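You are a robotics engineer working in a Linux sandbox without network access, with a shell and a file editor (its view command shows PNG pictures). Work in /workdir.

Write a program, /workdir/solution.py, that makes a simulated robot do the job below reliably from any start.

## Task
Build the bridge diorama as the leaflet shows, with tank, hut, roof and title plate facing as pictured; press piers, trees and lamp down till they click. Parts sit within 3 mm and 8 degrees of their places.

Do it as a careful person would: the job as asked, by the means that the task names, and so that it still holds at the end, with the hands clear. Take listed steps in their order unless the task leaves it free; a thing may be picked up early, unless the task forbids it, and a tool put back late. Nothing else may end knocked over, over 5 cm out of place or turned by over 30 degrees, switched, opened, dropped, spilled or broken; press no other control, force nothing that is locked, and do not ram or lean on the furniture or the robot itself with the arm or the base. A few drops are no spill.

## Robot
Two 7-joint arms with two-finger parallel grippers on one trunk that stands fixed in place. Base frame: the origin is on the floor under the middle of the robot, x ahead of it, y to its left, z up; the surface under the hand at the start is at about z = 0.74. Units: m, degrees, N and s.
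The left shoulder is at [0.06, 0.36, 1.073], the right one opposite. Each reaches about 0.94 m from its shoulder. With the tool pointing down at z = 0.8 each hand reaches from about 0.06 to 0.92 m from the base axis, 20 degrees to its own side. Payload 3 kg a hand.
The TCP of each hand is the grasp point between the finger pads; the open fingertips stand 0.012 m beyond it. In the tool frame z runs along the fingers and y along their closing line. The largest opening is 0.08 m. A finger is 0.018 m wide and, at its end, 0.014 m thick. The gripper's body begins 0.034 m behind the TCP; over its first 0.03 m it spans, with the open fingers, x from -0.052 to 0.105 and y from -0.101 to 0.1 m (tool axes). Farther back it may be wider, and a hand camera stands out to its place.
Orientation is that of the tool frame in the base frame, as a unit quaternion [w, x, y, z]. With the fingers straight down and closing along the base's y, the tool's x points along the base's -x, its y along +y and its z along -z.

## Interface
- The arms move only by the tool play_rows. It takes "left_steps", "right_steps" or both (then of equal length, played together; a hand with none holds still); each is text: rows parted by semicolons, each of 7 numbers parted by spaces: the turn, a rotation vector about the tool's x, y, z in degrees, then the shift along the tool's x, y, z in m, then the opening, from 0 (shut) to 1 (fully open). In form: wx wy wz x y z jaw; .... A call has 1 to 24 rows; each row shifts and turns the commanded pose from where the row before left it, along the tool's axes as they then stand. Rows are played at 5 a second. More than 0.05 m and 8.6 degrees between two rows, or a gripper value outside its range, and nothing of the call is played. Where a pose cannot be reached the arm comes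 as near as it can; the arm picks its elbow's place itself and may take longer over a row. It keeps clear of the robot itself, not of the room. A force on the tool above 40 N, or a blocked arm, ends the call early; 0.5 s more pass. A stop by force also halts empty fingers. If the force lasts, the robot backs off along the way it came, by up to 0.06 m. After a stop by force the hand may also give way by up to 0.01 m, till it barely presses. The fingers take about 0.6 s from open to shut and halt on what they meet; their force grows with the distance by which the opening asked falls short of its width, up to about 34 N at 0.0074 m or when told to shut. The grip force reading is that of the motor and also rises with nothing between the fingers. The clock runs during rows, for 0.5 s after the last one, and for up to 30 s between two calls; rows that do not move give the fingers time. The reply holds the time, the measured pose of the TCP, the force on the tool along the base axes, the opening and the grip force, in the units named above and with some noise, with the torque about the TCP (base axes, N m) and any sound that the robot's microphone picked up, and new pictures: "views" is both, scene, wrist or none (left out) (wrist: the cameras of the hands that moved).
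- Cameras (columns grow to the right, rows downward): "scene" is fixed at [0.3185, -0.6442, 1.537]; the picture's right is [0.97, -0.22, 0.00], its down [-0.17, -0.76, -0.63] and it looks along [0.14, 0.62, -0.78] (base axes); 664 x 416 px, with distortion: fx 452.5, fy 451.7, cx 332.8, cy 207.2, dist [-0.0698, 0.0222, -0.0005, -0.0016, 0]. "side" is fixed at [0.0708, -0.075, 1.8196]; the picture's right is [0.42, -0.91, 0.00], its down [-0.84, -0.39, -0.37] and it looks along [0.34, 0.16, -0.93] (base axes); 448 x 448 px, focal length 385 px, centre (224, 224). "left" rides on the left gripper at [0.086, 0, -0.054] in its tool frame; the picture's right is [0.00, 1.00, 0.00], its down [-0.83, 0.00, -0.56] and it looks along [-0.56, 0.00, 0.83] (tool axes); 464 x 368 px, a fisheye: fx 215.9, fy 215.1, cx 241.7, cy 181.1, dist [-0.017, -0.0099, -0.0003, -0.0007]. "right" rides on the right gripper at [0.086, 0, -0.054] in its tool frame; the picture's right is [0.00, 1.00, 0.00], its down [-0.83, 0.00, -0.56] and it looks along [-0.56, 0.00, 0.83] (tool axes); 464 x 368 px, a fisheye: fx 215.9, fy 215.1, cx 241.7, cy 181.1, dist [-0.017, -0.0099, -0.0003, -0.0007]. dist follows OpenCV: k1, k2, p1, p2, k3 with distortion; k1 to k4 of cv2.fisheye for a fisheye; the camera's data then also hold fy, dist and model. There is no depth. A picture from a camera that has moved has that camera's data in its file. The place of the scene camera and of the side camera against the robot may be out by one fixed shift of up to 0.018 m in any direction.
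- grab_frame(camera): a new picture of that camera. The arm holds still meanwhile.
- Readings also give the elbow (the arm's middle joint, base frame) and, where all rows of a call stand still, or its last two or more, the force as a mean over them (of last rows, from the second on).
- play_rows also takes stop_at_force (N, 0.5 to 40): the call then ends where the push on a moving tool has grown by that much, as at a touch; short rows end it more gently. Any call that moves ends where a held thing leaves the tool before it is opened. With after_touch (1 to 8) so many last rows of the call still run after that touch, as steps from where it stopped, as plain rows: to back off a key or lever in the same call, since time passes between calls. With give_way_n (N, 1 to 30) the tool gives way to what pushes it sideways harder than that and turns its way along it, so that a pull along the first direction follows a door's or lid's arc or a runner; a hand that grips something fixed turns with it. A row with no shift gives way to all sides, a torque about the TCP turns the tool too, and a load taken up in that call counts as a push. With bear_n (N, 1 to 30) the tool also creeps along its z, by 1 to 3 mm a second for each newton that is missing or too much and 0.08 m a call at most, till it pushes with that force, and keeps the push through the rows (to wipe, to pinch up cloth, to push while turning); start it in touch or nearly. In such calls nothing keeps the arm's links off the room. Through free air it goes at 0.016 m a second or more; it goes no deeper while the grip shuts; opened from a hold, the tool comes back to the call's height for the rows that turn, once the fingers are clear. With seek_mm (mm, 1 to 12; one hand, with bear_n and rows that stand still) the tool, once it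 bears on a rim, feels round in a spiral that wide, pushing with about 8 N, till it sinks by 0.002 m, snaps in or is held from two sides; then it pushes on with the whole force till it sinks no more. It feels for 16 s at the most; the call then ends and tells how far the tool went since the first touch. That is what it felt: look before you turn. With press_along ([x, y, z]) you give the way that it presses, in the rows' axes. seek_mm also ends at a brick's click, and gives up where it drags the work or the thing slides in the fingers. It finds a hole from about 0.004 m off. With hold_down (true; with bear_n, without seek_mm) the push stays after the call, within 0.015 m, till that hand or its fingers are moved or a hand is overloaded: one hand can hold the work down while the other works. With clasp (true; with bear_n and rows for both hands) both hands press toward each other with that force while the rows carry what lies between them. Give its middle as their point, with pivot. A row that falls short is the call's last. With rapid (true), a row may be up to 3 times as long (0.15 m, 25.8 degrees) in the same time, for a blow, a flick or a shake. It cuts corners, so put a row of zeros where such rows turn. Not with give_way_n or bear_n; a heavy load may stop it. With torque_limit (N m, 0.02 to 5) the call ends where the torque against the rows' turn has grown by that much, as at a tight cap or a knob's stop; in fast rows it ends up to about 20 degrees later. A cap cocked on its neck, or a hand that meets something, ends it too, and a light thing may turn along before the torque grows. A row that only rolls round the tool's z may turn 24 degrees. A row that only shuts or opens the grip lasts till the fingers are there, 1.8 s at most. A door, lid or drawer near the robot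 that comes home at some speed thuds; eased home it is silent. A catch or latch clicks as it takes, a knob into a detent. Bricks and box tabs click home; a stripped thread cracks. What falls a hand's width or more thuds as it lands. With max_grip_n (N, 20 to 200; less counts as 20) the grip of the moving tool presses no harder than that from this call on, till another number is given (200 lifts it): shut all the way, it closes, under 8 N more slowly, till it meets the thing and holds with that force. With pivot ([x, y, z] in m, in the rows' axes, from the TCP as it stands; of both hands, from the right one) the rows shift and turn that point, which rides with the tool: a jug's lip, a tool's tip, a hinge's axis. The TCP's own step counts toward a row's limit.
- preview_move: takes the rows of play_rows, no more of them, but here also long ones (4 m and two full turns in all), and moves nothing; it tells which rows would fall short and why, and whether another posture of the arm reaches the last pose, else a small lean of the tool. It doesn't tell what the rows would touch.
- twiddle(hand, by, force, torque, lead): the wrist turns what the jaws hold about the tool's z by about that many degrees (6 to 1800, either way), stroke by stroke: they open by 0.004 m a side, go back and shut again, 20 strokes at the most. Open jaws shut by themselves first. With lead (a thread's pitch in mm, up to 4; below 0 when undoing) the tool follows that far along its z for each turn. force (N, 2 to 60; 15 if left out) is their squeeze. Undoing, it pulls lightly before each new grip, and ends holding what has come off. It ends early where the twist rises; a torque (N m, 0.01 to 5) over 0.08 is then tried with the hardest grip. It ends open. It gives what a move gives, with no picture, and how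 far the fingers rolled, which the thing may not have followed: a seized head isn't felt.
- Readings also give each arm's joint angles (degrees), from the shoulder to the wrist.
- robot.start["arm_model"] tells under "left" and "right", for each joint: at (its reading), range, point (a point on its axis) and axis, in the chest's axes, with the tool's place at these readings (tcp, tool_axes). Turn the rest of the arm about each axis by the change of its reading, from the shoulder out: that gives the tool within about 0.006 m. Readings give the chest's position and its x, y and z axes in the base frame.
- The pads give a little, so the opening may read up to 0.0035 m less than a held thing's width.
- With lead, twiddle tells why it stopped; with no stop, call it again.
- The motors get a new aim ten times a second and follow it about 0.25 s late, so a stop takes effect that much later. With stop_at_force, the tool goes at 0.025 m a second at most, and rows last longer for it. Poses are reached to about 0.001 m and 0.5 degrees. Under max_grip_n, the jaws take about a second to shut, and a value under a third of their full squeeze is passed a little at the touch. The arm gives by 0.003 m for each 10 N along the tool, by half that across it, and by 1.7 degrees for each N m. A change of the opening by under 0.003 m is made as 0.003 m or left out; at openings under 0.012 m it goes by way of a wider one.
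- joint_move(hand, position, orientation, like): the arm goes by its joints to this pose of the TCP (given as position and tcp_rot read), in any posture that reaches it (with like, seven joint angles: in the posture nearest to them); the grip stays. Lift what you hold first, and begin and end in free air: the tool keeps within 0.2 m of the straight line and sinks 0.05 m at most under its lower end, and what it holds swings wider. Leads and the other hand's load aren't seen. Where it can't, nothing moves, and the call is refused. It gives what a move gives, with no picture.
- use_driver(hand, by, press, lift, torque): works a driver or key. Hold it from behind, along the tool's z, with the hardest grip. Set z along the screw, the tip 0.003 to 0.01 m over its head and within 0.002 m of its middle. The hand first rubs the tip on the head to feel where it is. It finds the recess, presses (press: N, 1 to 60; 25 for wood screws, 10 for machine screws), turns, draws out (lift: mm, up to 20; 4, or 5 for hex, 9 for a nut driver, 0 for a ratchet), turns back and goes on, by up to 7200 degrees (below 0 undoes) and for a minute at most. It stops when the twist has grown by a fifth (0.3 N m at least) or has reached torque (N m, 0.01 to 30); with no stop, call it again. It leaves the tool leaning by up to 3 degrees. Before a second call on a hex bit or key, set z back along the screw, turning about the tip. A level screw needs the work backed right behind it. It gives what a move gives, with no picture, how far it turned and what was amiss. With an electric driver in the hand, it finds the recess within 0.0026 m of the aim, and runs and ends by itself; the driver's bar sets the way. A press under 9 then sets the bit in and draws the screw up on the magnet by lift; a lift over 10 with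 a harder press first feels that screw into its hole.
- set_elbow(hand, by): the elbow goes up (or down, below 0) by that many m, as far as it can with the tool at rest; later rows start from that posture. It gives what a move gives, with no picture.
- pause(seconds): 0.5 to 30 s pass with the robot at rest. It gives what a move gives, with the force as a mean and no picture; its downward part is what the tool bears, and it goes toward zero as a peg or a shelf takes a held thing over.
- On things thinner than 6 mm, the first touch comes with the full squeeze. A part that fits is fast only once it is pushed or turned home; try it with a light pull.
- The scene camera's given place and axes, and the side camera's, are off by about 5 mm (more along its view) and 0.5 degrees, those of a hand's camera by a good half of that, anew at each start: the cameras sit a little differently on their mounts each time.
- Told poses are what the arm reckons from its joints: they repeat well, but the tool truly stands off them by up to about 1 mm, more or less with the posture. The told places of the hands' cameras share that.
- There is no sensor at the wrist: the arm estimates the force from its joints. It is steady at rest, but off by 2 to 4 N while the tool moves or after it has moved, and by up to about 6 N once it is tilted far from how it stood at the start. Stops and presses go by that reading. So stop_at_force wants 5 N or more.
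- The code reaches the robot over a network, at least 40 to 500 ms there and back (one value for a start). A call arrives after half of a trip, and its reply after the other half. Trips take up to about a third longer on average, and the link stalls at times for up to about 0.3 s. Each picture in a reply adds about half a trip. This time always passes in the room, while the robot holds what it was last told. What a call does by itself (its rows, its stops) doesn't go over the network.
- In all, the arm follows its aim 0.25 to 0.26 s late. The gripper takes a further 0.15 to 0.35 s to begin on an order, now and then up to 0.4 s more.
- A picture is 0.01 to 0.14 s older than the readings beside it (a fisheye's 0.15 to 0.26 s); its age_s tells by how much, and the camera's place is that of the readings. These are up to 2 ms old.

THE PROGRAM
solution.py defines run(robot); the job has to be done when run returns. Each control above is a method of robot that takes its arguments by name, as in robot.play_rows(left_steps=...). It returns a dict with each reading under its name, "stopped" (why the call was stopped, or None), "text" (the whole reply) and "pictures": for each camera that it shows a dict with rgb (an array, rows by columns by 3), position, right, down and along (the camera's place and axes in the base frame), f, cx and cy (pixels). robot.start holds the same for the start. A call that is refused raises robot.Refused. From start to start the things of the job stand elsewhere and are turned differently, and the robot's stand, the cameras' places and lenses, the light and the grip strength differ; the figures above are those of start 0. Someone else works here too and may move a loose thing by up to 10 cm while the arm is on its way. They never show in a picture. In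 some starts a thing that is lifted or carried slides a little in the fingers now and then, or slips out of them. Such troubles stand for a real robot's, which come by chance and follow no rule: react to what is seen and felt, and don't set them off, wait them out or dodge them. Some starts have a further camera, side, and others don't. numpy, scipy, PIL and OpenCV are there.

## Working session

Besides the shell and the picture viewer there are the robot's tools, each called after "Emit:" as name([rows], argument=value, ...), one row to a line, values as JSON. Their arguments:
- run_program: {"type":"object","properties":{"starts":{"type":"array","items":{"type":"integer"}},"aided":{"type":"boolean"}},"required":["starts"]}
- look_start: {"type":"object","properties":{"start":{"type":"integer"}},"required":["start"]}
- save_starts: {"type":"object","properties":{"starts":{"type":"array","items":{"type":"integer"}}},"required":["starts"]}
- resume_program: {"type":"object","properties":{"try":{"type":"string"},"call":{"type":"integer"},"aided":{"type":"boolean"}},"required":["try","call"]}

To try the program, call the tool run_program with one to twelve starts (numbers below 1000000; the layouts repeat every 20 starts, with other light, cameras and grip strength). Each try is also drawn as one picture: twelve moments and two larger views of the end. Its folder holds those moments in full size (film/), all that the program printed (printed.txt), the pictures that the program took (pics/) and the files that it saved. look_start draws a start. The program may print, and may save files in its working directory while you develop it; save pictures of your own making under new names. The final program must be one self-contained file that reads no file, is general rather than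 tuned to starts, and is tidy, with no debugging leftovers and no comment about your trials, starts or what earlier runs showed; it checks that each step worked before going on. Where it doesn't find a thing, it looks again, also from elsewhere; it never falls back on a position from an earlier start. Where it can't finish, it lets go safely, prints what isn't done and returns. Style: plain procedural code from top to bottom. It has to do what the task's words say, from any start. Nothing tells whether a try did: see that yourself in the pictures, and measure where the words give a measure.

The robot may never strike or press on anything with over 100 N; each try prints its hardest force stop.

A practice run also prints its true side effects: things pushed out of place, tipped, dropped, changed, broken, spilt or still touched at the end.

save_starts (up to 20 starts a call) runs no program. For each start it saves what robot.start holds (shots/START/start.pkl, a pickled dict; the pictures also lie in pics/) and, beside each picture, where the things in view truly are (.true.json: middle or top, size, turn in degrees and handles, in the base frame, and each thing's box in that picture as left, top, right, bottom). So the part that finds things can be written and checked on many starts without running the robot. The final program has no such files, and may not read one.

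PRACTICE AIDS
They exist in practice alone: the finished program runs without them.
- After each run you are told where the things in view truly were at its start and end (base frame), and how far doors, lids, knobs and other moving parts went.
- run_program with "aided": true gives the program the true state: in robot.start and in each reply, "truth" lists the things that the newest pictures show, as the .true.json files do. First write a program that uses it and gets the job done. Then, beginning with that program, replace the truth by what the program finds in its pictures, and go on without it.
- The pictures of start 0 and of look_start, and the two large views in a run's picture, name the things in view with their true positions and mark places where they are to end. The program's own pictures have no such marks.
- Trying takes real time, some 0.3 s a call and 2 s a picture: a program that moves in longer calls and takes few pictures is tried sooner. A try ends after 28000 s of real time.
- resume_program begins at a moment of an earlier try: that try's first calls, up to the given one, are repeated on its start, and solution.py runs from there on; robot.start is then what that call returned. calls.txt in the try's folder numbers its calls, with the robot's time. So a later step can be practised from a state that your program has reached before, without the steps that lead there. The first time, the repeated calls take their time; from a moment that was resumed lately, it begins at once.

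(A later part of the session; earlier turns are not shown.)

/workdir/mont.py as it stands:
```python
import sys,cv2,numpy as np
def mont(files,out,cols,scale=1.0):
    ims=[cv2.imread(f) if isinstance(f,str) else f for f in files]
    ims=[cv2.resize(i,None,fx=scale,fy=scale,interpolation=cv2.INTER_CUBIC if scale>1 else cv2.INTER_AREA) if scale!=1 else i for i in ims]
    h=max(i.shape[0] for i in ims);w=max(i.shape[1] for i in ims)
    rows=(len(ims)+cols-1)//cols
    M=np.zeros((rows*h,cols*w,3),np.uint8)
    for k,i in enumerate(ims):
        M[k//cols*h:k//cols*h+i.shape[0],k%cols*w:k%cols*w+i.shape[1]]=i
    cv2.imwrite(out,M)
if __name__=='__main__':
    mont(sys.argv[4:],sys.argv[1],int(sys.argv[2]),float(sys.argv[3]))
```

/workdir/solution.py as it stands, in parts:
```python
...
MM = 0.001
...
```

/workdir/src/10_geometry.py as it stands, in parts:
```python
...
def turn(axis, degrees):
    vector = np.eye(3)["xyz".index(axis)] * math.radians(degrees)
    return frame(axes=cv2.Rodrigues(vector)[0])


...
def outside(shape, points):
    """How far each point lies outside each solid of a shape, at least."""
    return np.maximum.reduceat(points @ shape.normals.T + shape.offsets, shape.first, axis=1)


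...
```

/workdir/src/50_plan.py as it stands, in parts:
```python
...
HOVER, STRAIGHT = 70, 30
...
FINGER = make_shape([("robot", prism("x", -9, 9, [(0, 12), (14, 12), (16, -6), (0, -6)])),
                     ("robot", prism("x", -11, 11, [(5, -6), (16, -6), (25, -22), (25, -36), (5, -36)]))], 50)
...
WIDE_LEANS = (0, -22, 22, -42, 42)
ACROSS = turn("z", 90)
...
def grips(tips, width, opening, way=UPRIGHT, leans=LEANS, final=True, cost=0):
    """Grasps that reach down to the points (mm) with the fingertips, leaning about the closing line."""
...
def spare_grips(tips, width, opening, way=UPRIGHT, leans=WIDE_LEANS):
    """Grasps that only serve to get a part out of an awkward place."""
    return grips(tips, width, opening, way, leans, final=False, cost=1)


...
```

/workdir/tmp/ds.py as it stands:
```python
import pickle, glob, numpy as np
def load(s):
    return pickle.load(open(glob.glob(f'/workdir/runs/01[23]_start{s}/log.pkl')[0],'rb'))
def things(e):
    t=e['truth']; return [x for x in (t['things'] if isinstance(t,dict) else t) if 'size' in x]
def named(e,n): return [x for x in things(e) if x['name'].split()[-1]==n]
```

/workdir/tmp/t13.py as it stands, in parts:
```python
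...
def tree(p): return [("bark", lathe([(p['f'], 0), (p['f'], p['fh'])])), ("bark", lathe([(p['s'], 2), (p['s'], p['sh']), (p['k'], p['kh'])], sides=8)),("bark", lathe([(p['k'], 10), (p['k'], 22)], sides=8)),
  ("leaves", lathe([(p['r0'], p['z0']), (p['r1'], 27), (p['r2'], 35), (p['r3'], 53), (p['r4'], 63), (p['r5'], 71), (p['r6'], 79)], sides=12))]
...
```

```bash
cd /workdir && cat src/50_plan.py
```

```text
# ---------------------------------------------------------------- planning

HOVER, STRAIGHT = 70, 30
WAY = np.array([0, 8, 18, STRAIGHT, 40, 55, HOVER])
HAND = make_shape([("robot", corners) for corners in (
    prism("y", -102, 102, [(x * s, z) for s in BOTH for x, z in ((20, -34), (32, -50), (32, -105))]),
    box(-54, 0, -20, 20, -90, -42),
    prism("y", -14, 14, [(75, -60), (93, -47), (111, -73), (94, -85)]),
    prism("y", -14, 14, [(25, -85), (80, -66), (94, -85), (25, -105)]))], 50)
FINGER = make_shape([("robot", prism("x", -9, 9, [(0, 12), (14, 12), (16, -6), (0, -6)])),
                     ("robot", prism("x", -11, 11, [(5, -6), (16, -6), (25, -22), (25, -36), (5, -36)]))], 50)
LEANS = (0, -15, 15, -30, 30)
WIDE_LEANS = (0, -22, 22, -42, 42)
ACROSS = turn("z", 90)
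LYING = turn("y", -90)


def grips(tips, width, opening, way=UPRIGHT, leans=LEANS, final=True, cost=0):
    """Grasps that reach down to the points (mm) with the fingertips, leaning about the closing line."""
    found = []
    for tip, lean, flip in product(tips, leans, (0, 180)):
        height = 12 * math.cos(math.radians(lean)) + 9 * abs(math.sin(math.radians(lean)))
        found.append(Record(pose=shift(*tip) @ way @ shift(z=height) @ turn("y", lean) @ turn("z", flip) @ DOWN,
                            width=width, opening=opening, final=final, cost=cost + final * (lean / 27) ** 2))
    return found


def tilted_grips(tips, width, opening, lean):
    """Grasps in which a lying part can be stood up."""
    return grips(tips, width, opening, leans=[-lean], final=False)


def spare_grips(tips, width, opening, way=UPRIGHT, leans=WIDE_LEANS):
    """Grasps that only serve to get a part out of an awkward place."""
    return grips(tips, width, opening, way, leans, final=False, cost=1)


GRASPS = {
    "pier": grips([(0, 0, 9)], 20, 32, ACROSS) + tilted_grips([(-6.9, -36.3, 19.3), (-6.9, 36.3, 19.3)], 15, 30, 60)
    + spare_grips([(6, 0, 10)], 20, 34, LYING @ ACROSS)
    + spare_grips([(2, -36, 13), (2, 36, 13)], 26, 38, LYING @ ACROSS),
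    "deck": grips([(0, 0, 2)], 56, 68) + spare_grips([(-45, 0, 2), (45, 0, 2)], 56, 68),
    "tank": grips([(-15, 0, 6)], 50, 62) + spare_grips([(-45, 0, 9), (12, 0, 9)], 50, 62)
    + spare_grips([(-15, 0, 21)], 36, 50),
    "truss": grips([(-28, 0, 28.2), (28, 0, 28.2)], 5, 16) + spare_grips([(-44, 0, 26), (0, 0, 26), (44, 0, 26)], 5, 16),
    "plate": grips([(0, 0, 6)], 76, 80, ACROSS) + spare_grips([(-20, 0, 2), (0, 0, 2), (20, 0, 2)], 14, 26),
    "hut": grips([(0, 0, 14)], 36, 48) + grips([(0, 0, 14)], 36, 48, ACROSS)
    + spare_grips([(0, 0, 20)], 36, 48) + spare_grips([(0, 0, 20)], 36, 48, ACROSS),
    "roof": grips([(0, 0, 4)], 42, 54, ACROSS) + spare_grips([(0, 0, 9)], 42, 52, ACROSS)
    + spare_grips([(0, 0, 3)], 44, 54),
    "tree": grips([(0, 0, 42)], 26, 44) + tilted_grips([(-4, 0, 36.4)], 26, 44, 50)
    + tilted_grips([(-4, 0, 36.4)], 26, 44, 60) + spare_grips([(-7, 0, 1.5)], 3, 13, LYING @ ACROSS, [0])
    + [grasp for roll in (-15, 0, 15) for grasp in spare_grips([(3.5, 0, 44)], 26, 36, turn("z", roll) @ LYING)],
    "lamp": grips([(0, 0, 32)], 4, 32) + tilted_grips([(-9, 0, 29.2)], 4, 32, 47) + tilted_grips([(-9, 0, 27)], 4, 32, 60)
    + spare_grips([(5.5, 0, 36)], 4, 16, LYING) + spare_grips([(5, 0, 33.5)], 67, 79, LYING @ ACROSS, [0])
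    + [grasp for roll in (-12, 12) for grasp in spare_grips([(2.5, 0, 13)], 14, 24, turn("z", roll) @ LYING, [0])],
}


def variants(kind, pose):
    """The poses that are the same as this one for a part of this kind."""
    count = SYMMETRY.get(kind, 1)
    return [pose @ turn("z", 360 * i / count) for i in range(count)]


def table_room(tool, grasp):
    tips = np.array(box(-9, 9, -grasp.opening / 2 - 14, grasp.opening / 2 + 14, 0, 12)) * MM
    return min(apply(tool, tips)[:, 2].min() + 3 * MM, apply(tool, HAND.vertices)[:, 2].min()) - TABLE


def hand_room(tool, grasp, points, offsets):
    """Room round the hand at a grasp, shifted by each of the offsets; the fingers need less than the body."""
    local = apply(inv(tool), points[np.linalg.norm(points - apply(tool, (0.02, 0, -0.05)), axis=1) < 0.2])
    local = (local - (offsets @ tool[:3, :3])[:, None]).reshape(-1, 3)
    body = outside(HAND, local[local[:, 2] < -0.02]).min(initial=0.02)
    local = local[(local[:, 2] < 0.03) & (np.abs(local[:, 0]) < 0.03)]
    local[:, 1] = np.abs(local[:, 1])
    local[:, 1] -= np.clip(local[:, 1] - 0.007, grasp.width * MM / 2, grasp.opening * MM / 2)
    return min(body, outside(FINGER, local).min(initial=0.02) + 3 * MM)


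def visits(part, poses, holds, swerve=0):
    """The ways to bring a hand with a grasp to a part in one of these poses, best first.

    The empty hand comes and goes along its fingers, the laden hand upright. With a swerve (mm) the outer
    part of both ways bends away from the shoulder."""
    points = obstacles(part)
    tree, found = cKDTree(points), []
    for hand in HANDS:
        tries = [(pose, grasp) for holder, grasp in holds if holder == hand for pose in poses
                 if table_room(pose @ grasp.pose, grasp) > 4 * MM]
        if not tries:
            continue
        tools = np.array([pose @ grasp.pose for pose, grasp in tries])
        outward = unit((tools[:, :3, 3] - arms[hand].points[0]) * (1, 1, 0))
        bend = outward[:, None] * (np.maximum(0, WAY - STRAIGHT) * swerve / (HOVER - STRAIGHT))[:, None]
        behind, above = (bend - tools[:, None, :3, 2] * WAY[:, None]) * MM, (bend + np.outer(WAY, (0, 0, 1))) * MM
        q, cost = postures(hand, tools)
        arm_room, hovers = arm_clearance(hand, q, tree), []
        for offsets in (behind, above):
            hover = tools.copy()
            hover[:, :3, 3] += offsets[:, -1]
            q_hover, cost_hover = inverse(hand, hover, q, 14, 0.03)
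            cost, arm_room = np.maximum(cost, cost_hover), np.minimum(arm_room, arm_clearance(hand, q_hover, tree))
            hovers.append(list(zip(q_hover, hover)))
        for i in np.flatnonzero(np.isfinite(cost) & (arm_room > 0.01)):
            pose, grasp = tries[i]
            room = hand_room(tools[i], grasp, points, np.r_[behind[i], above[i]])
            if swerve:
                carried = apply(pose, SHAPES[part.kind].skin[::3]) + above[i, WAY > STRAIGHT, None]
                room = min(room, tree.query(carried, distance_upper_bound=0.02)[0].min())
            if room > 4 * MM:
                crowding = 2 * max(0, 1 - room / 0.01) + max(0, 1 - arm_room[i] / 0.04)
                found.append(Record(hand=hand, grasp=grasp, pose=pose, behind=hovers[0][i], above=hovers[1][i],
                                    cost=cost[i] + crowding + swerve / 50))
    return sorted(found, key=lambda visit: visit.cost + visit.grasp.cost)


def pairs(firsts, seconds):
    """Cost and visits of the moves that begin with one of the first visits and end with one of the second."""
    return sorted(((first.cost + second.cost + first.grasp.cost, first, second) for first in firsts for second in seconds
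                   if first.hand == second.hand and first.grasp is second.grasp), key=lambda move: move[0])


def best_holds(found, count=4):
    """Hands and grasps of each hand's best visits."""
    return [(hand, grasp) for hand in HANDS for grasp in
            list({id(visit.grasp): visit.grasp for visit in found if visit.hand == hand}.values())[:count]]


def free_spots(part, hands):
    """Free places on the table to put a part down, those first that suit these hands."""
    radius = SHAPES[part.kind].radius
    spots = level_grid(world.front + radius + 0.025, world.back - 0.2, -0.5, world.left - 0.15, 0.015).reshape(-1, 3)
    room = cKDTree(obstacles(part)[:, :2]).query(spots[:, :2])[0] - radius
    cost = 0.3 * np.linalg.norm(spots - middle_of(part), axis=1) - 3 * np.minimum(room, 0.08)
    for hand in hands:
        cost += 6 * (np.linalg.norm((spots - arms[hand].points[0])[:, :2], axis=1) - 0.5) ** 2
    cost[room < 0.015] = np.inf
    while np.isfinite(cost.min()):
        spot = spots[cost.argmin()]
        cost[np.linalg.norm(spots - spot, axis=1) < 0.06] = np.inf
        yield spot


def relay(part, attitude, picks, next_holds, further_cost):
    """The best move to a free place, in this attitude, from which one of the next holds can be taken."""
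    best = (np.inf, None, None)
    if not picks or not next_holds:
        return best
    for tried, spot in enumerate(free_spots(part, [picks[0].hand, next_holds[0][0]])):
        if tried >= (3 if best[1] else 25):
            break
        lays = [resting(part.kind, turn("z", yaw) @ attitude, *spot[:2]) for yaw in range(0, 360, 30)]
        onward = visits(part, lays, next_holds)
        for cost, pick_up, put in pairs(picks, visits(part, lays, best_holds(picks))):
            alike = variants(part.kind, put.pose)
            cost += min([visit.cost + further_cost(visit) for visit in onward
                         if np.abs(alike - visit.pose).max((1, 2)).min() < 1e-4], default=np.inf)
            best = min(best, (cost, pick_up, put), key=lambda move: move[0])
    return best


def stands_up(grasp):
    """Whether a part can be stood upright on the table in this grasp."""
    return table_room(on_table(0, 0) @ grasp.pose, grasp) > 4 * MM


def plan_move(part, goal):
    """The two visits of a part's next move, and whether it ends at the goal or on the table on the way."""
    holds = list(product(HANDS, GRASPS[part.kind]))
    poses = variants(part.kind, part.pose)
    picks = visits(part, poses, holds) or visits(part, poses, holds, swerve=50)
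    finals = visits(part, variants(part.kind, goal), [(hand, grasp) for hand, grasp in holds if grasp.final])
    direct = min(pairs(picks, finals), key=lambda move: move[0], default=(np.inf, None, None))
    if direct[0] < 4:
        return *direct[1:], True
    detour = relay(part, UPRIGHT, [visit for visit in picks if stands_up(visit.grasp)], best_holds(finals),
                   lambda visit: pairs([visit], finals)[0][0] - visit.cost)
    if direct[0] < detour[0] + 2:
        return *direct[1:], True
    if not detour[1]:
        detour = relay(part, frame(axes=part.pose[:3, :3]), picks,
                       [(hand, grasp) for hand, grasp in holds if stands_up(grasp)], lambda visit: 0)
    if not detour[1]:
        raise Trouble(f"no hand can bring the {part.kind} to its place")
    return *detour[1:], False
```

```bash
cd /workdir && cat dev/off.py && cat tmp/t20.py tmp/t21.py && cat dev/ex5.py | head -120 && ls runs | tail -30
```

```text
# offline harness: exec sources, load dataset views
import sys,glob; sys.path[:0]=['/workdir','/workdir/tmp','/workdir/dev']
for f in sorted(glob.glob('/workdir/src/*.py')): exec(compile(open(f).read(),f,'exec'))
from ds import load,things as tthings,named
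from mont import mont
import pickle,time
np.set_printoptions(precision=2,suppress=True,linewidth=200)
KIND={'diorama base':'base','bridge pier':'pier','bridge deck':'deck','bridge truss':'truss','forest green model':'tank','title plate':'plate','model tree':'tree'}
def kind_of(x):
    n=x['name'].split()[-1]; n={'model':'tank'}.get(n,n)
    if x['name']=='diorama leaflet': return 'leaflet'
    return n if n in SHAPES and n!='leaflet' else None
def true_thing(x):
    k=kind_of(x); c=np.array(x['centre'])
    if x['tilt']>45:
        T=frame(c)@turn('z',x['yaw']+180)@turn('y',x['tilt'])@frame(-SHAPES[k].middle)
        if k=='pier': T[2,3]=TABLE+.010
        if k=='tree': T[2,3]=TABLE+.013
    else: T=on_table(c[0],c[1],x['yaw'])
    return Record(kind=k,name=k,pose=T,hand=None,truth=x)
def true_things(e): return [true_thing(x) for x in tthings(e) if kind_of(x) in SHAPES]
def open_start(s):
    d=load(s); set_up(Record(start=dict(d['start'],pictures=d['pics']))); vs=[]
    for e in d['log']:
        world.reading=e['reading']; v=make_view(e['hand'],e['pic']); v.tag=e['tag']; v.e=e; vs.append(v)
    return vs
def crop(v,tgt,half,n=400):
    p=camera(v)[:3,3]; d=np.array(tgt)-p; L=np.linalg.norm(d); d/=L
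    r=unit(np.cross(d,camera(v)[:3,1]*-1)); u=np.cross(d,r)
    g=(np.arange(n)-n/2+.5)/(n/2)*half
    uv=project(v,np.array(tgt)+g[None,:,None]*r+g[:,None,None]*u).astype(np.float32)
    im=cv2.remap(v.rgb[...,::-1].copy(),uv,None,cv2.INTER_CUBIC)
    im=np.clip(255*(im.clip(0)/255)**.7,0,255).astype(np.uint8)
    def to(P):
        Q=P-p; return np.c_[Q@r,Q@u]/(Q@d)[:,None]*L/half*n/2+n/2-.5
    return im,to
def dots(im,xy,col=(255,0,255),s=2):
    for x,y in np.round(xy).astype(int):
        if 0<=x<im.shape[1] and 0<=y<im.shape[0]: im[y:y+s,x:x+s]=col
GRID=np.stack(np.meshgrid(np.arange(464.),np.arange(368.)),-1)
def whiten(vs):
    for h in HANDS:
        px=[]
        for v in vs:
            if v.hand==h and v.tag=='survey':
                uv=GRID[::4,::4].reshape(-1,2); P=on_level(v,rays(v,uv)); ok=usable(v,uv)&(P[:,0]>.42)&(P[:,0]<.7)&(abs(P[:,1])<.55)
                px.append(v.rgb[::4,::4].reshape(-1,3)[ok])
        px=np.concatenate(px); arms[h].white=np.median(px,0)
        for _ in range(2):
            t=tones(Record(hand=h),px); arms[h].white=px[(np.hypot(t[0],t[1])<.015)&(t[2]>-.4)].mean(0)
def set_world(e):
    world.things=true_things(e)
    for i,t in enumerate(world.things): t.name=t.kind+str(i)
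    return world.things
def show(v,t,half=None,n=400):
    sh=SHAPES[t.kind]; im,to=crop(v,apply(t.pose,sh.middle),half or sh.radius*1.1,n)
    P,sl,off,w=edge_misfit(v,t,2)
    if len(P): dots(im,to(P[w>.3]),(255,0,255)); dots(im,to(P[w<=.3]),(0,255,255))
    return im
# offline: survey search + clutter + plan every step
exec(open('/workdir/dev/off.py').read())
import os
CAL={**pickle.load(open('/workdir/tmp/cal_0.pkl','rb')),**pickle.load(open('/workdir/tmp/cal_10.pkl','rb'))}
def surveyed(s):
    vs=open_start(s); sv=[v for v in vs if v.tag=='survey']; balance_white(sv); measure_table(sv)
    for h in HANDS: arms[h].mount=CAL[s][h]
    views=sv+[v for v in vs if v.tag=='base']; f=f'/workdir/tmp/world{s}.pkl'
    if os.path.exists(f): world.things=pickle.load(open(f,'rb'))
    else:
        b=find('base',sv); find('leaflet',sv,middle_of(b),.55)
        for k in sorted((kind for kind, *_ in STEPS), key=list(LOOKS).index):
            if not find(k,views): print(s,'missing',k)
        pickle.dump(world.things,open(f,'wb'))
    world.base,world.leaflet=world.things[:2]; map_clutter(views); return vs
if __name__=='__main__':
  ims=[]
  for s in map(int,sys.argv[2:]):
    surveyed(s); im=np.zeros((190,340,3),np.uint8)
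    def put(P,c):
        for p in P[np.argsort(P[:,2])]:
            u,v=int((.85-p[1])*200),int((1.1-p[0])*200); cv2.rectangle(im,(u,v),(u+1,v+1),c(p[2]-TABLE),-1)
    put(world.clutter,lambda z:(0,int(z*1600),255))
    for t in world.things: put(apply(t.pose,SHAPES[t.kind].skin[::3]),lambda z:(255,min(255,int(z*1600)),0))
    cv2.putText(im,str(s),(2,12),0,.5,(255,255,255)); ims.append(im)
  mont(ims,f'/workdir/tmp/{sys.argv[1]}.png',4,1)
__name__='x'; exec(open('/workdir/tmp/t20.py').read())
for s in map(int,sys.argv[1:]):
    surveyed(s); out=[str(s)]; t0=time.process_time()
    for kind,*at in STEPS:
        goal=world.base.pose@shift(*at)
        part=min([t for t in world.things if t.kind==kind and t.seat is None],key=lambda t:np.linalg.norm(middle_of(t)-goal[:3,3])); o=''
        for _ in range(4):
            try: a,b,final=plan_move(part,goal)
            except Trouble as e: o+=' !!!FAIL'; break
            tilt=math.degrees(math.acos(-(b.pose@b.grasp.pose)[2,2]))
            o+=f' {a.hand[0]}{a.cost:.1f}>{b.cost:.1f}t{tilt:.0f}'; part.pose=b.pose
            for v,post in((a,a.behind),(a,a.above),(b,b.above),(b,b.behind)):
                arms[a.hand].q=PARKED.copy(); 
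                if route(a.hand,post[0]) is None: o+='!noroute'
            if final: break
        part.pose=goal; part.seat=shift(*at); out.append(kind+o)
    print(' | '.join(out),f'{time.process_time()-t0:.0f}s',flush=True)
BASE=T_([.466,.1492,.74],rz(-92.7))
def cost(h,Ts): return sum(best_q(h,T[:3,3],T[:3,:3])[1] for T in Ts)
def run(robot):
    start(robot); S.jaw['right']=0; S.jaw['left']=.5
    for name,P,zg,peg,gap,h2,zt in(('tree',None,47,(-108,-56),50,'left',54),('lamp',T_([.342,-.098,.748],rz(154.4)@ry(93))@tr(0,0,-33.5),35,(102,-46),35,'right',44)):
        h='right'
        G=tr(-4 if name=='tree' else -9,0,zg+(4 if name=='tree' else 9))@Rt(ry(-50 if name=='tree' else -47)@DOWN)
        if P is not None:
            jm(h,tr(20,0,100)@P@G,0.85); go(h,tr(0,0,40)@P@G,jaw=gap/80); go(h,P@G,still=1); truth(h,name); grip(h,0); truth(h,name)
            go(h,tr(20,0,100)@P@G); truth(h,name)
        U=min([T_([.47,-.10,.74],rz(a)) for a in(70,90,110)],key=lambda W:cost(h,[W@G])); print(cost(h,[U@G]))
        jm(h,tr(0,0,80)@U@G,0.87); go(h,tr(0,0,6)@U@G,still=1); truth(h,name); go(h,U@G,step=0.002,still=1)
        grip(h,gap/80); go(h,CMD[h]@tr(0,0,-60)); truth(h,name)
        if h2!=h: jm(h,T_([.45,-.35,1.0],tool(0)))
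        h=h2; U=T_([.47,-.10,.74]); G=tr(0,0,zt)@Rt(tool(0))
        jm(h,tr(0,0,80)@U@G,0.87); go(h,tr(0,0,50)@U@G,jaw=gap/80); go(h,U@G,still=1); truth(h,name); grip(h,0); truth(h,name)
        W=T_((BASE@tr(*peg,41))[:3,3])
        jm(h,tr(0,0,80)@W@G,0.92); go(h,tr(0,0,14)@W@G,still=1); truth(h,name)
        for z in(9,7,5,3,1,-1,-3,-5,-7,-9):
            print(z,end=' '); go(h,tr(0,0,z)@W@G,step=0.002,still=2)
            if abs(S.last[h+'_contact_force'][2])>28 or S.last['stopped'] or S.last.get('heard'): break
        truth(h,name); grip(h,gap/80); go(h,CMD[h]@tr(0,0,-70)); truth(h,name)
        if h=='left': jm(h,T_([.45,.5,1.0],tool(0)))
    dump()
002_start1
003_start0
004_start0
005_start0
006_start0
007_start0
008_start0
009_start0
010_start0
012_start0
012_start1
012_start2
012_start3
012_start4
012_start5
012_start6
012_start7
012_start8
012_start9
013_start10
013_start11
013_start12
013_start13
013_start14
013_start15
013_start16
013_start17
013_start18
013_start19
```

```bash
cd /workdir && cat dev/fake.py tmp/dry.py; cat shots/0/pics/*right.true.json | head -c 2500
```

```text
# kinematic stand-in for the robot, for dry runs
import pickle,json,numpy as np
class Fake:
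    class Refused(Exception): pass
    def __init__(s,n,G):
        s.G=G; s.start=pickle.load(open(f'/workdir/shots/{n}/start.pkl','rb')); s.r=dict(s.start); s.t=0; s.n=0
        s.truth=sum([json.load(open(f'/workdir/shots/{n}/pics/000_{c}.true.json'))['things'] for c in s.start['pictures']],[]); s.start['truth']=s.truth
    def put(s,h,T,q):
        x,y,z,w=s.G['Rotation'].from_matrix(T[:3,:3]).as_quat(); s.r=dict(s.r); s.r.update({h+'_position':T[:3,3].tolist(),h+'_tcp_rot':[w,x,y,z],h+'_joint angles':np.degrees(q).tolist(),'stopped':None}); s.n+=1; return s.r
    def joint_move(s,hand,position,orientation,like):
        w,x,y,z=orientation; s.t+=0.9+np.abs(np.subtract(like,s.r[hand+'_joint angles'])).max()/44
        return s.put(hand,s.G['frame'](position,s.G['Rotation'].from_quat([x,y,z,w]).as_matrix()),np.radians(like))
    def play_rows(s,**k):
        h='left' if 'left_steps' in k else 'right'; T=s.G['tool_pose'](h); q=s.G['arms'][h].q[None]; s.t+=.5
        for r in k[h+'_steps'].split(';'):
            r=np.array(r.split(),float); T=T@s.G['twist'](np.r_[r[3:6],np.radians(r[:3])]); q,c=s.G['inverse'](h,T[None],q,8); s.t+=.2
            if not np.isfinite(c[0]): print('row falls short',h,T[:3,3].round(3))
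        return s.put(h,T,q[0])
    def grab_frame(s,camera): return dict(pictures={camera:s.start['pictures'][camera]},truth=s.truth)
import sys,time,os; sys.path.insert(0,'dev')
from fake import Fake
for n in map(int,sys.argv[1:]):
    G={}; exec(open('/workdir/solution.py').read(),G); f=Fake(n,G); t=time.time(); os.chdir('/tmp')
    try: G['run'](f)
    except IndexError as e: print('idx')
    print(n,'sim',round(f.t),'calls',f.n,'cpu',round(time.time()-t,1))
    if n==0: print(G['forward']('left',G['np'].array([[-0.6, -0.75, 0, 2.5, 0, 1.0,0]]))[:2])
{"time_s": 0.0, "things": [{"name": "diorama base", "centre": [0.466, 0.149, 0.765], "size": [0.324, 0.176, 0.051], "yaw": -93.0, "tilt": 0, "foot_top_z": [0.74, 0.791], "box": [327, 2, 474, 138]}, {"name": "bridge truss", "centre": [0.638, 0.405, 0.757], "size": [0.15, 0.008, 0.034], "yaw": -76.0, "tilt": 0, "foot_top_z": [0.74, 0.774], "box": [435, 142, 464, 163]}, {"name": "bridge truss", "centre": [0.524, 0.446, 0.757], "size": [0.15, 0.008, 0.034], "yaw": -92.0, "tilt": 0, "foot_top_z": [0.74, 0.774], "box": [453, 114, 472, 128]}, {"name": "bridge deck", "centre": [0.441, 0.447, 0.745], "size": [0.15, 0.056, 0.011], "yaw": -94.0, "tilt": 0, "foot_top_z": [0.74, 0.751], "box": [450, 73, 468, 105]}, {"name": "guard hut", "centre": [0.282, 0.052, 0.757], "size": [0.036, 0.036, 0.034], "yaw": -152.0, "tilt": 0, "foot_top_z": [0.74, 0.774], "box": [361, -30, 414, 14]}, {"name": "hut roof", "centre": [0.645, -0.266, 0.751], "size": [0.042, 0.044, 0.023], "yaw": -112.0, "tilt": 0, "foot_top_z": [0.74, 0.763], "box": [207, 126, 235, 153]}, {"name": "title plate", "centre": [0.355, -0.346, 0.749], "size": [0.076, 0.014, 0.019], "yaw": -151.0, "tilt": 0, "foot_top_z": [0.74, 0.759], "box": [143, -27, 194, 18]}, {"name": "forest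 green model", "centre": [0.354, -0.264, 0.757], "size": [0.134, 0.05, 0.033], "yaw": 169.0, "tilt": 0, "foot_top_z": [0.74, 0.773], "box": [194, -45, 237, 24]}, {"name": "bridge pier", "centre": [0.346, 0.399, 0.75], "size": [0.02, 0.088, 0.026], "yaw": -168.0, "tilt": 90, "foot_top_z": [0.74, 0.76]}, {"name": "model tree", "centre": [0.596, -0.17, 0.753], "size": [0.027, 0.027, 0.079], "yaw": 140.0, "tilt": 90, "foot_top_z": [0.74, 0.767], "box": [256, 95, 294, 133]}, {"name": "bridge pier", "centre": [0.31, 0.524, 0.75], "size": [0.02, 0.088, 0.026], "yaw": 150.0, "tilt": 90, "foot_top_z": [0.74, 0.76]}, {"name": "model tree", "centre": [0.406, -0.165, 0.753], "size": [0.027, 0.027, 0.079], "yaw": -90.0, "tilt": 90, "foot_top_z": [0.74, 0.767], "box": [254, 5, 304, 24]}, {"name": "model street lamp", "centre": [0.342, -0.098, 0.748], "size": [0.02, 0.02, 0.067], "yaw": 74.0, "tilt": 93, "foot_top_z": [0.735, 0.762], "box": [296, -27, 338, 10]}, {"name": "diorama leaflet", "centre": [0.762, 0.089, 0.873], "size": [0.42, 0.193, 0.265], "yaw": -90.0, "tilt": 0, "foot_top_z": [0.74, 1.005], "box": [277, 148, 463, 312]}, {"name": "blue retail carton", "centre": [0.856, -0.253, 0.815], "size": [0.15, 0.058, 0.05], "yaw": -92.0, "tilt": 0, "f
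```

```bash
cd /workdir && python3 - <<'E'
import re
p='src/50_plan.py'; s=open(p).read()
s=s.replace('''    + spare_grips([(0, 0, 20)], 36, 48) + spare_grips([(0, 0, 20)], 36, 48, ACROSS),
''','''    + spare_grips([(0, 0, 20)], 36, 48) + spare_grips([(0, 0, 20)], 36, 48, ACROSS)
    + [grasp for skew in (30, 60, 120, 150) for grasp in spare_grips([(0, 0, 20)], 49, 62, turn("z", skew), cost=3)],
''')
s=s.replace('''def spare_grips(tips, width, opening, way=UPRIGHT, leans=WIDE_LEANS):
    """Grasps that only serve to get a part out of an awkward place."""
    return grips(tips, width, opening, way, leans, final=False, cost=1)''','''def spare_grips(tips, width, opening, way=UPRIGHT, leans=WIDE_LEANS, cost=1):
    """Grasps that only serve to get a part out of an awkward place."""
    return grips(tips, width, opening, way, leans, final=False, cost=cost)''')
s=s.replace('''    return min(body, outside(FINGER, local).min(initial=0.02) + 3 * MM)''','''    return min(body - 1.5 * MM, outside(FINGER, local).min(initial=0.02))''')
s=s.replace('''                room = min(room, tree.query(carried, distance_upper_bound=0.02)[0].min())
            if room > 4 * MM:
                crowding = 2 * max(0, 1 - room / 0.01) + max(0, 1 - arm_room[i] / 0.04)''','''                room = min(room, tree.query(carried, distance_upper_bound=0.02)[0].min() - 3 * MM)
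            if room > LEAST_ROOM:
                crowding = 3 * math.exp(-room / 0.0025) + max(0, 1 - arm_room[i] / 0.04)''')
s=s.replace('''HOVER, STRAIGHT = 70, 30
''','''HOVER, STRAIGHT = 70, 30
LEAST_ROOM = 0.8 * MM
''')
open(p,'w').write(s)
E
export OMP_NUM_THREADS=1 OPENBLAS_NUM_THREADS=1
(python3 tmp/t21.py 0 1 2 3 4 5 6 7 8 9 > tmp/p21a.txt 2>&1 &) ; (python3 tmp/t21.py 10 11 12 13 14 15 16 17 18 19 > tmp/p21b.txt 2>&1 &) ; ls runs/012_start0 runs/012_start0/pics | head -30; df -h /workdir | tail -1; tail -5 runs/010_start0/calls.txt; grep -n "heard\|snap" runs/010_start0/printed.txt | head -5; cat dev/mot1.py | head -60
```

```text
runs/012_start0:
calls.txt
film
film.png
log.pkl
pics
printed.txt
solution.py

runs/012_start0/pics:
000_left.json
000_left.png
000_right.json
000_right.png
000_scene.json
000_scene.png
000_side.json
000_side.png
007_left.json
007_left.png
010_left.json
010_left.png
014_left.json
014_left.png
017_left.json
017_left.png
022_right.json
022_right.png
026_right.json
026_right.png
/dev/vda        252G  2.2G   79G   3% /
119 149.0 s play_rows
120 149.1 s grab_frame
121 151.1 s play_rows
122 152.2 s play_rows
123 152.2 s grab_frame
33:-5  t 99.8 [415.  259.9 835.8] err [-0.1  0.2  5.8] [-0.2 -0.1  0.1] F [-4.9, 1.6, 17.3] gap 0.0255 34.1 None {'heard': 'snap'}
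78:-9  t 149.0 [415.2  49.9 826.1] err [-0.   0.4 10.1] [-0.1 -0.1  0.1] F [-6.2, -6.1, 23.5] gap 0.0037 33.6 None {'heard': 'snap'}
def T_(p,R=np.eye(3)):
    T=np.eye(4);T[:3,:3]=R;T[:3,3]=p;return T
def tr(x=0,y=0,z=0): return T_([x/1000,y/1000,z/1000])
def Rt(R): return T_([0,0,0],R)
CMD={}
def meas(h): return T_(*pose(h))
def sync(h): CMD[h]=meas(h)
def pl(h,rows,**kw):
    for i in range(0,len(rows),24):
        S.last=S.robot.play_rows(**{h+'_steps':fmt(rows[i:i+24])},**kw)
        for r in rows[i:i+24]: CMD[h]=CMD[h]@T_(r[3:6],Rot.from_rotvec(np.radians(r[:3])).as_matrix())
        if S.last['stopped'] or 'bear_n' in kw: sync(h); break
    return S.last
def go(h,Ts,jaw=None,step=0.045,still=0,**kw):
    if jaw is not None: S.jaw[h]=jaw
    A=CMD[h]; rows=[]
    for T in (Ts if isinstance(Ts,list) else [Ts]):
        rows+=rows_to(A[:3,3],A[:3,:3],T[:3,3],T[:3,:3],S.jaw[h],step=step); A=T
    pl(h,rows+[[0]*6+[S.jaw[h]]]*still,**kw); rep(h,A)
def rep(h,A=None,tag=''):
    r=S.last; M=meas(h); A=CMD[h] if A is None else A
    print(tag,'t %.1f'%r['time'],np.round(M[:3,3]*1000,1),'err',np.round((M-A)[:3,3]*1000,1),np.round(np.degrees(Rot.from_matrix(A[:3,:3].T@M[:3,:3]).as_rotvec()),1),'F',r[h+'_contact_force'],'gap',r[h+'_finger_gap'],r[h+'_grasp_force'],r['stopped'],{k:r[k] for k in r if 'sound' in k or 'heard' in k})
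def jm(h,T,zs=0.9):
    A=CMD[h].copy()
    if A[2,3]<zs-0.01: A[2,3]=zs; go(h,A)
    B=T.copy(); B[2,3]=max(zs,T[2,3])
    assert jmove(h,B[:3,3],B[:3,:3]); CMD[h]=B
def grip(h,jaw,**kw):
    S.jaw[h]=jaw; pl(h,[[0]*6+[jaw]],**kw); rep(h,tag='grip')
def truth(h,name):
    r=S.robot.grab_frame(camera=h); S.shots.append(dict(tag=name,hand=h,cam=r['pictures'][h],cmd=CMD[h].copy(),last={k:v for k,v in S.last.items() if k not in('pictures','arm_model')}))
    t=r.get('truth',[]); t=t['things'] if isinstance(t,dict) else t
    for x in t:
        if name==x['name'].split()[-1]: print('   ',x['name'],x['centre'],x['yaw'],x['tilt'],x['foot_top_z'])
def start(robot):
    init(robot); load_arms(robot.start if 'arm_model' in robot.start else pickle.load(open('/workdir/shots/0/start.pkl','rb')))
    for h in('left','right'): sync(h)
def best_of(h,Ts): return min(Ts,key=lambda T:best_q(h,T[:3,3],T[:3,:3])[1])
```

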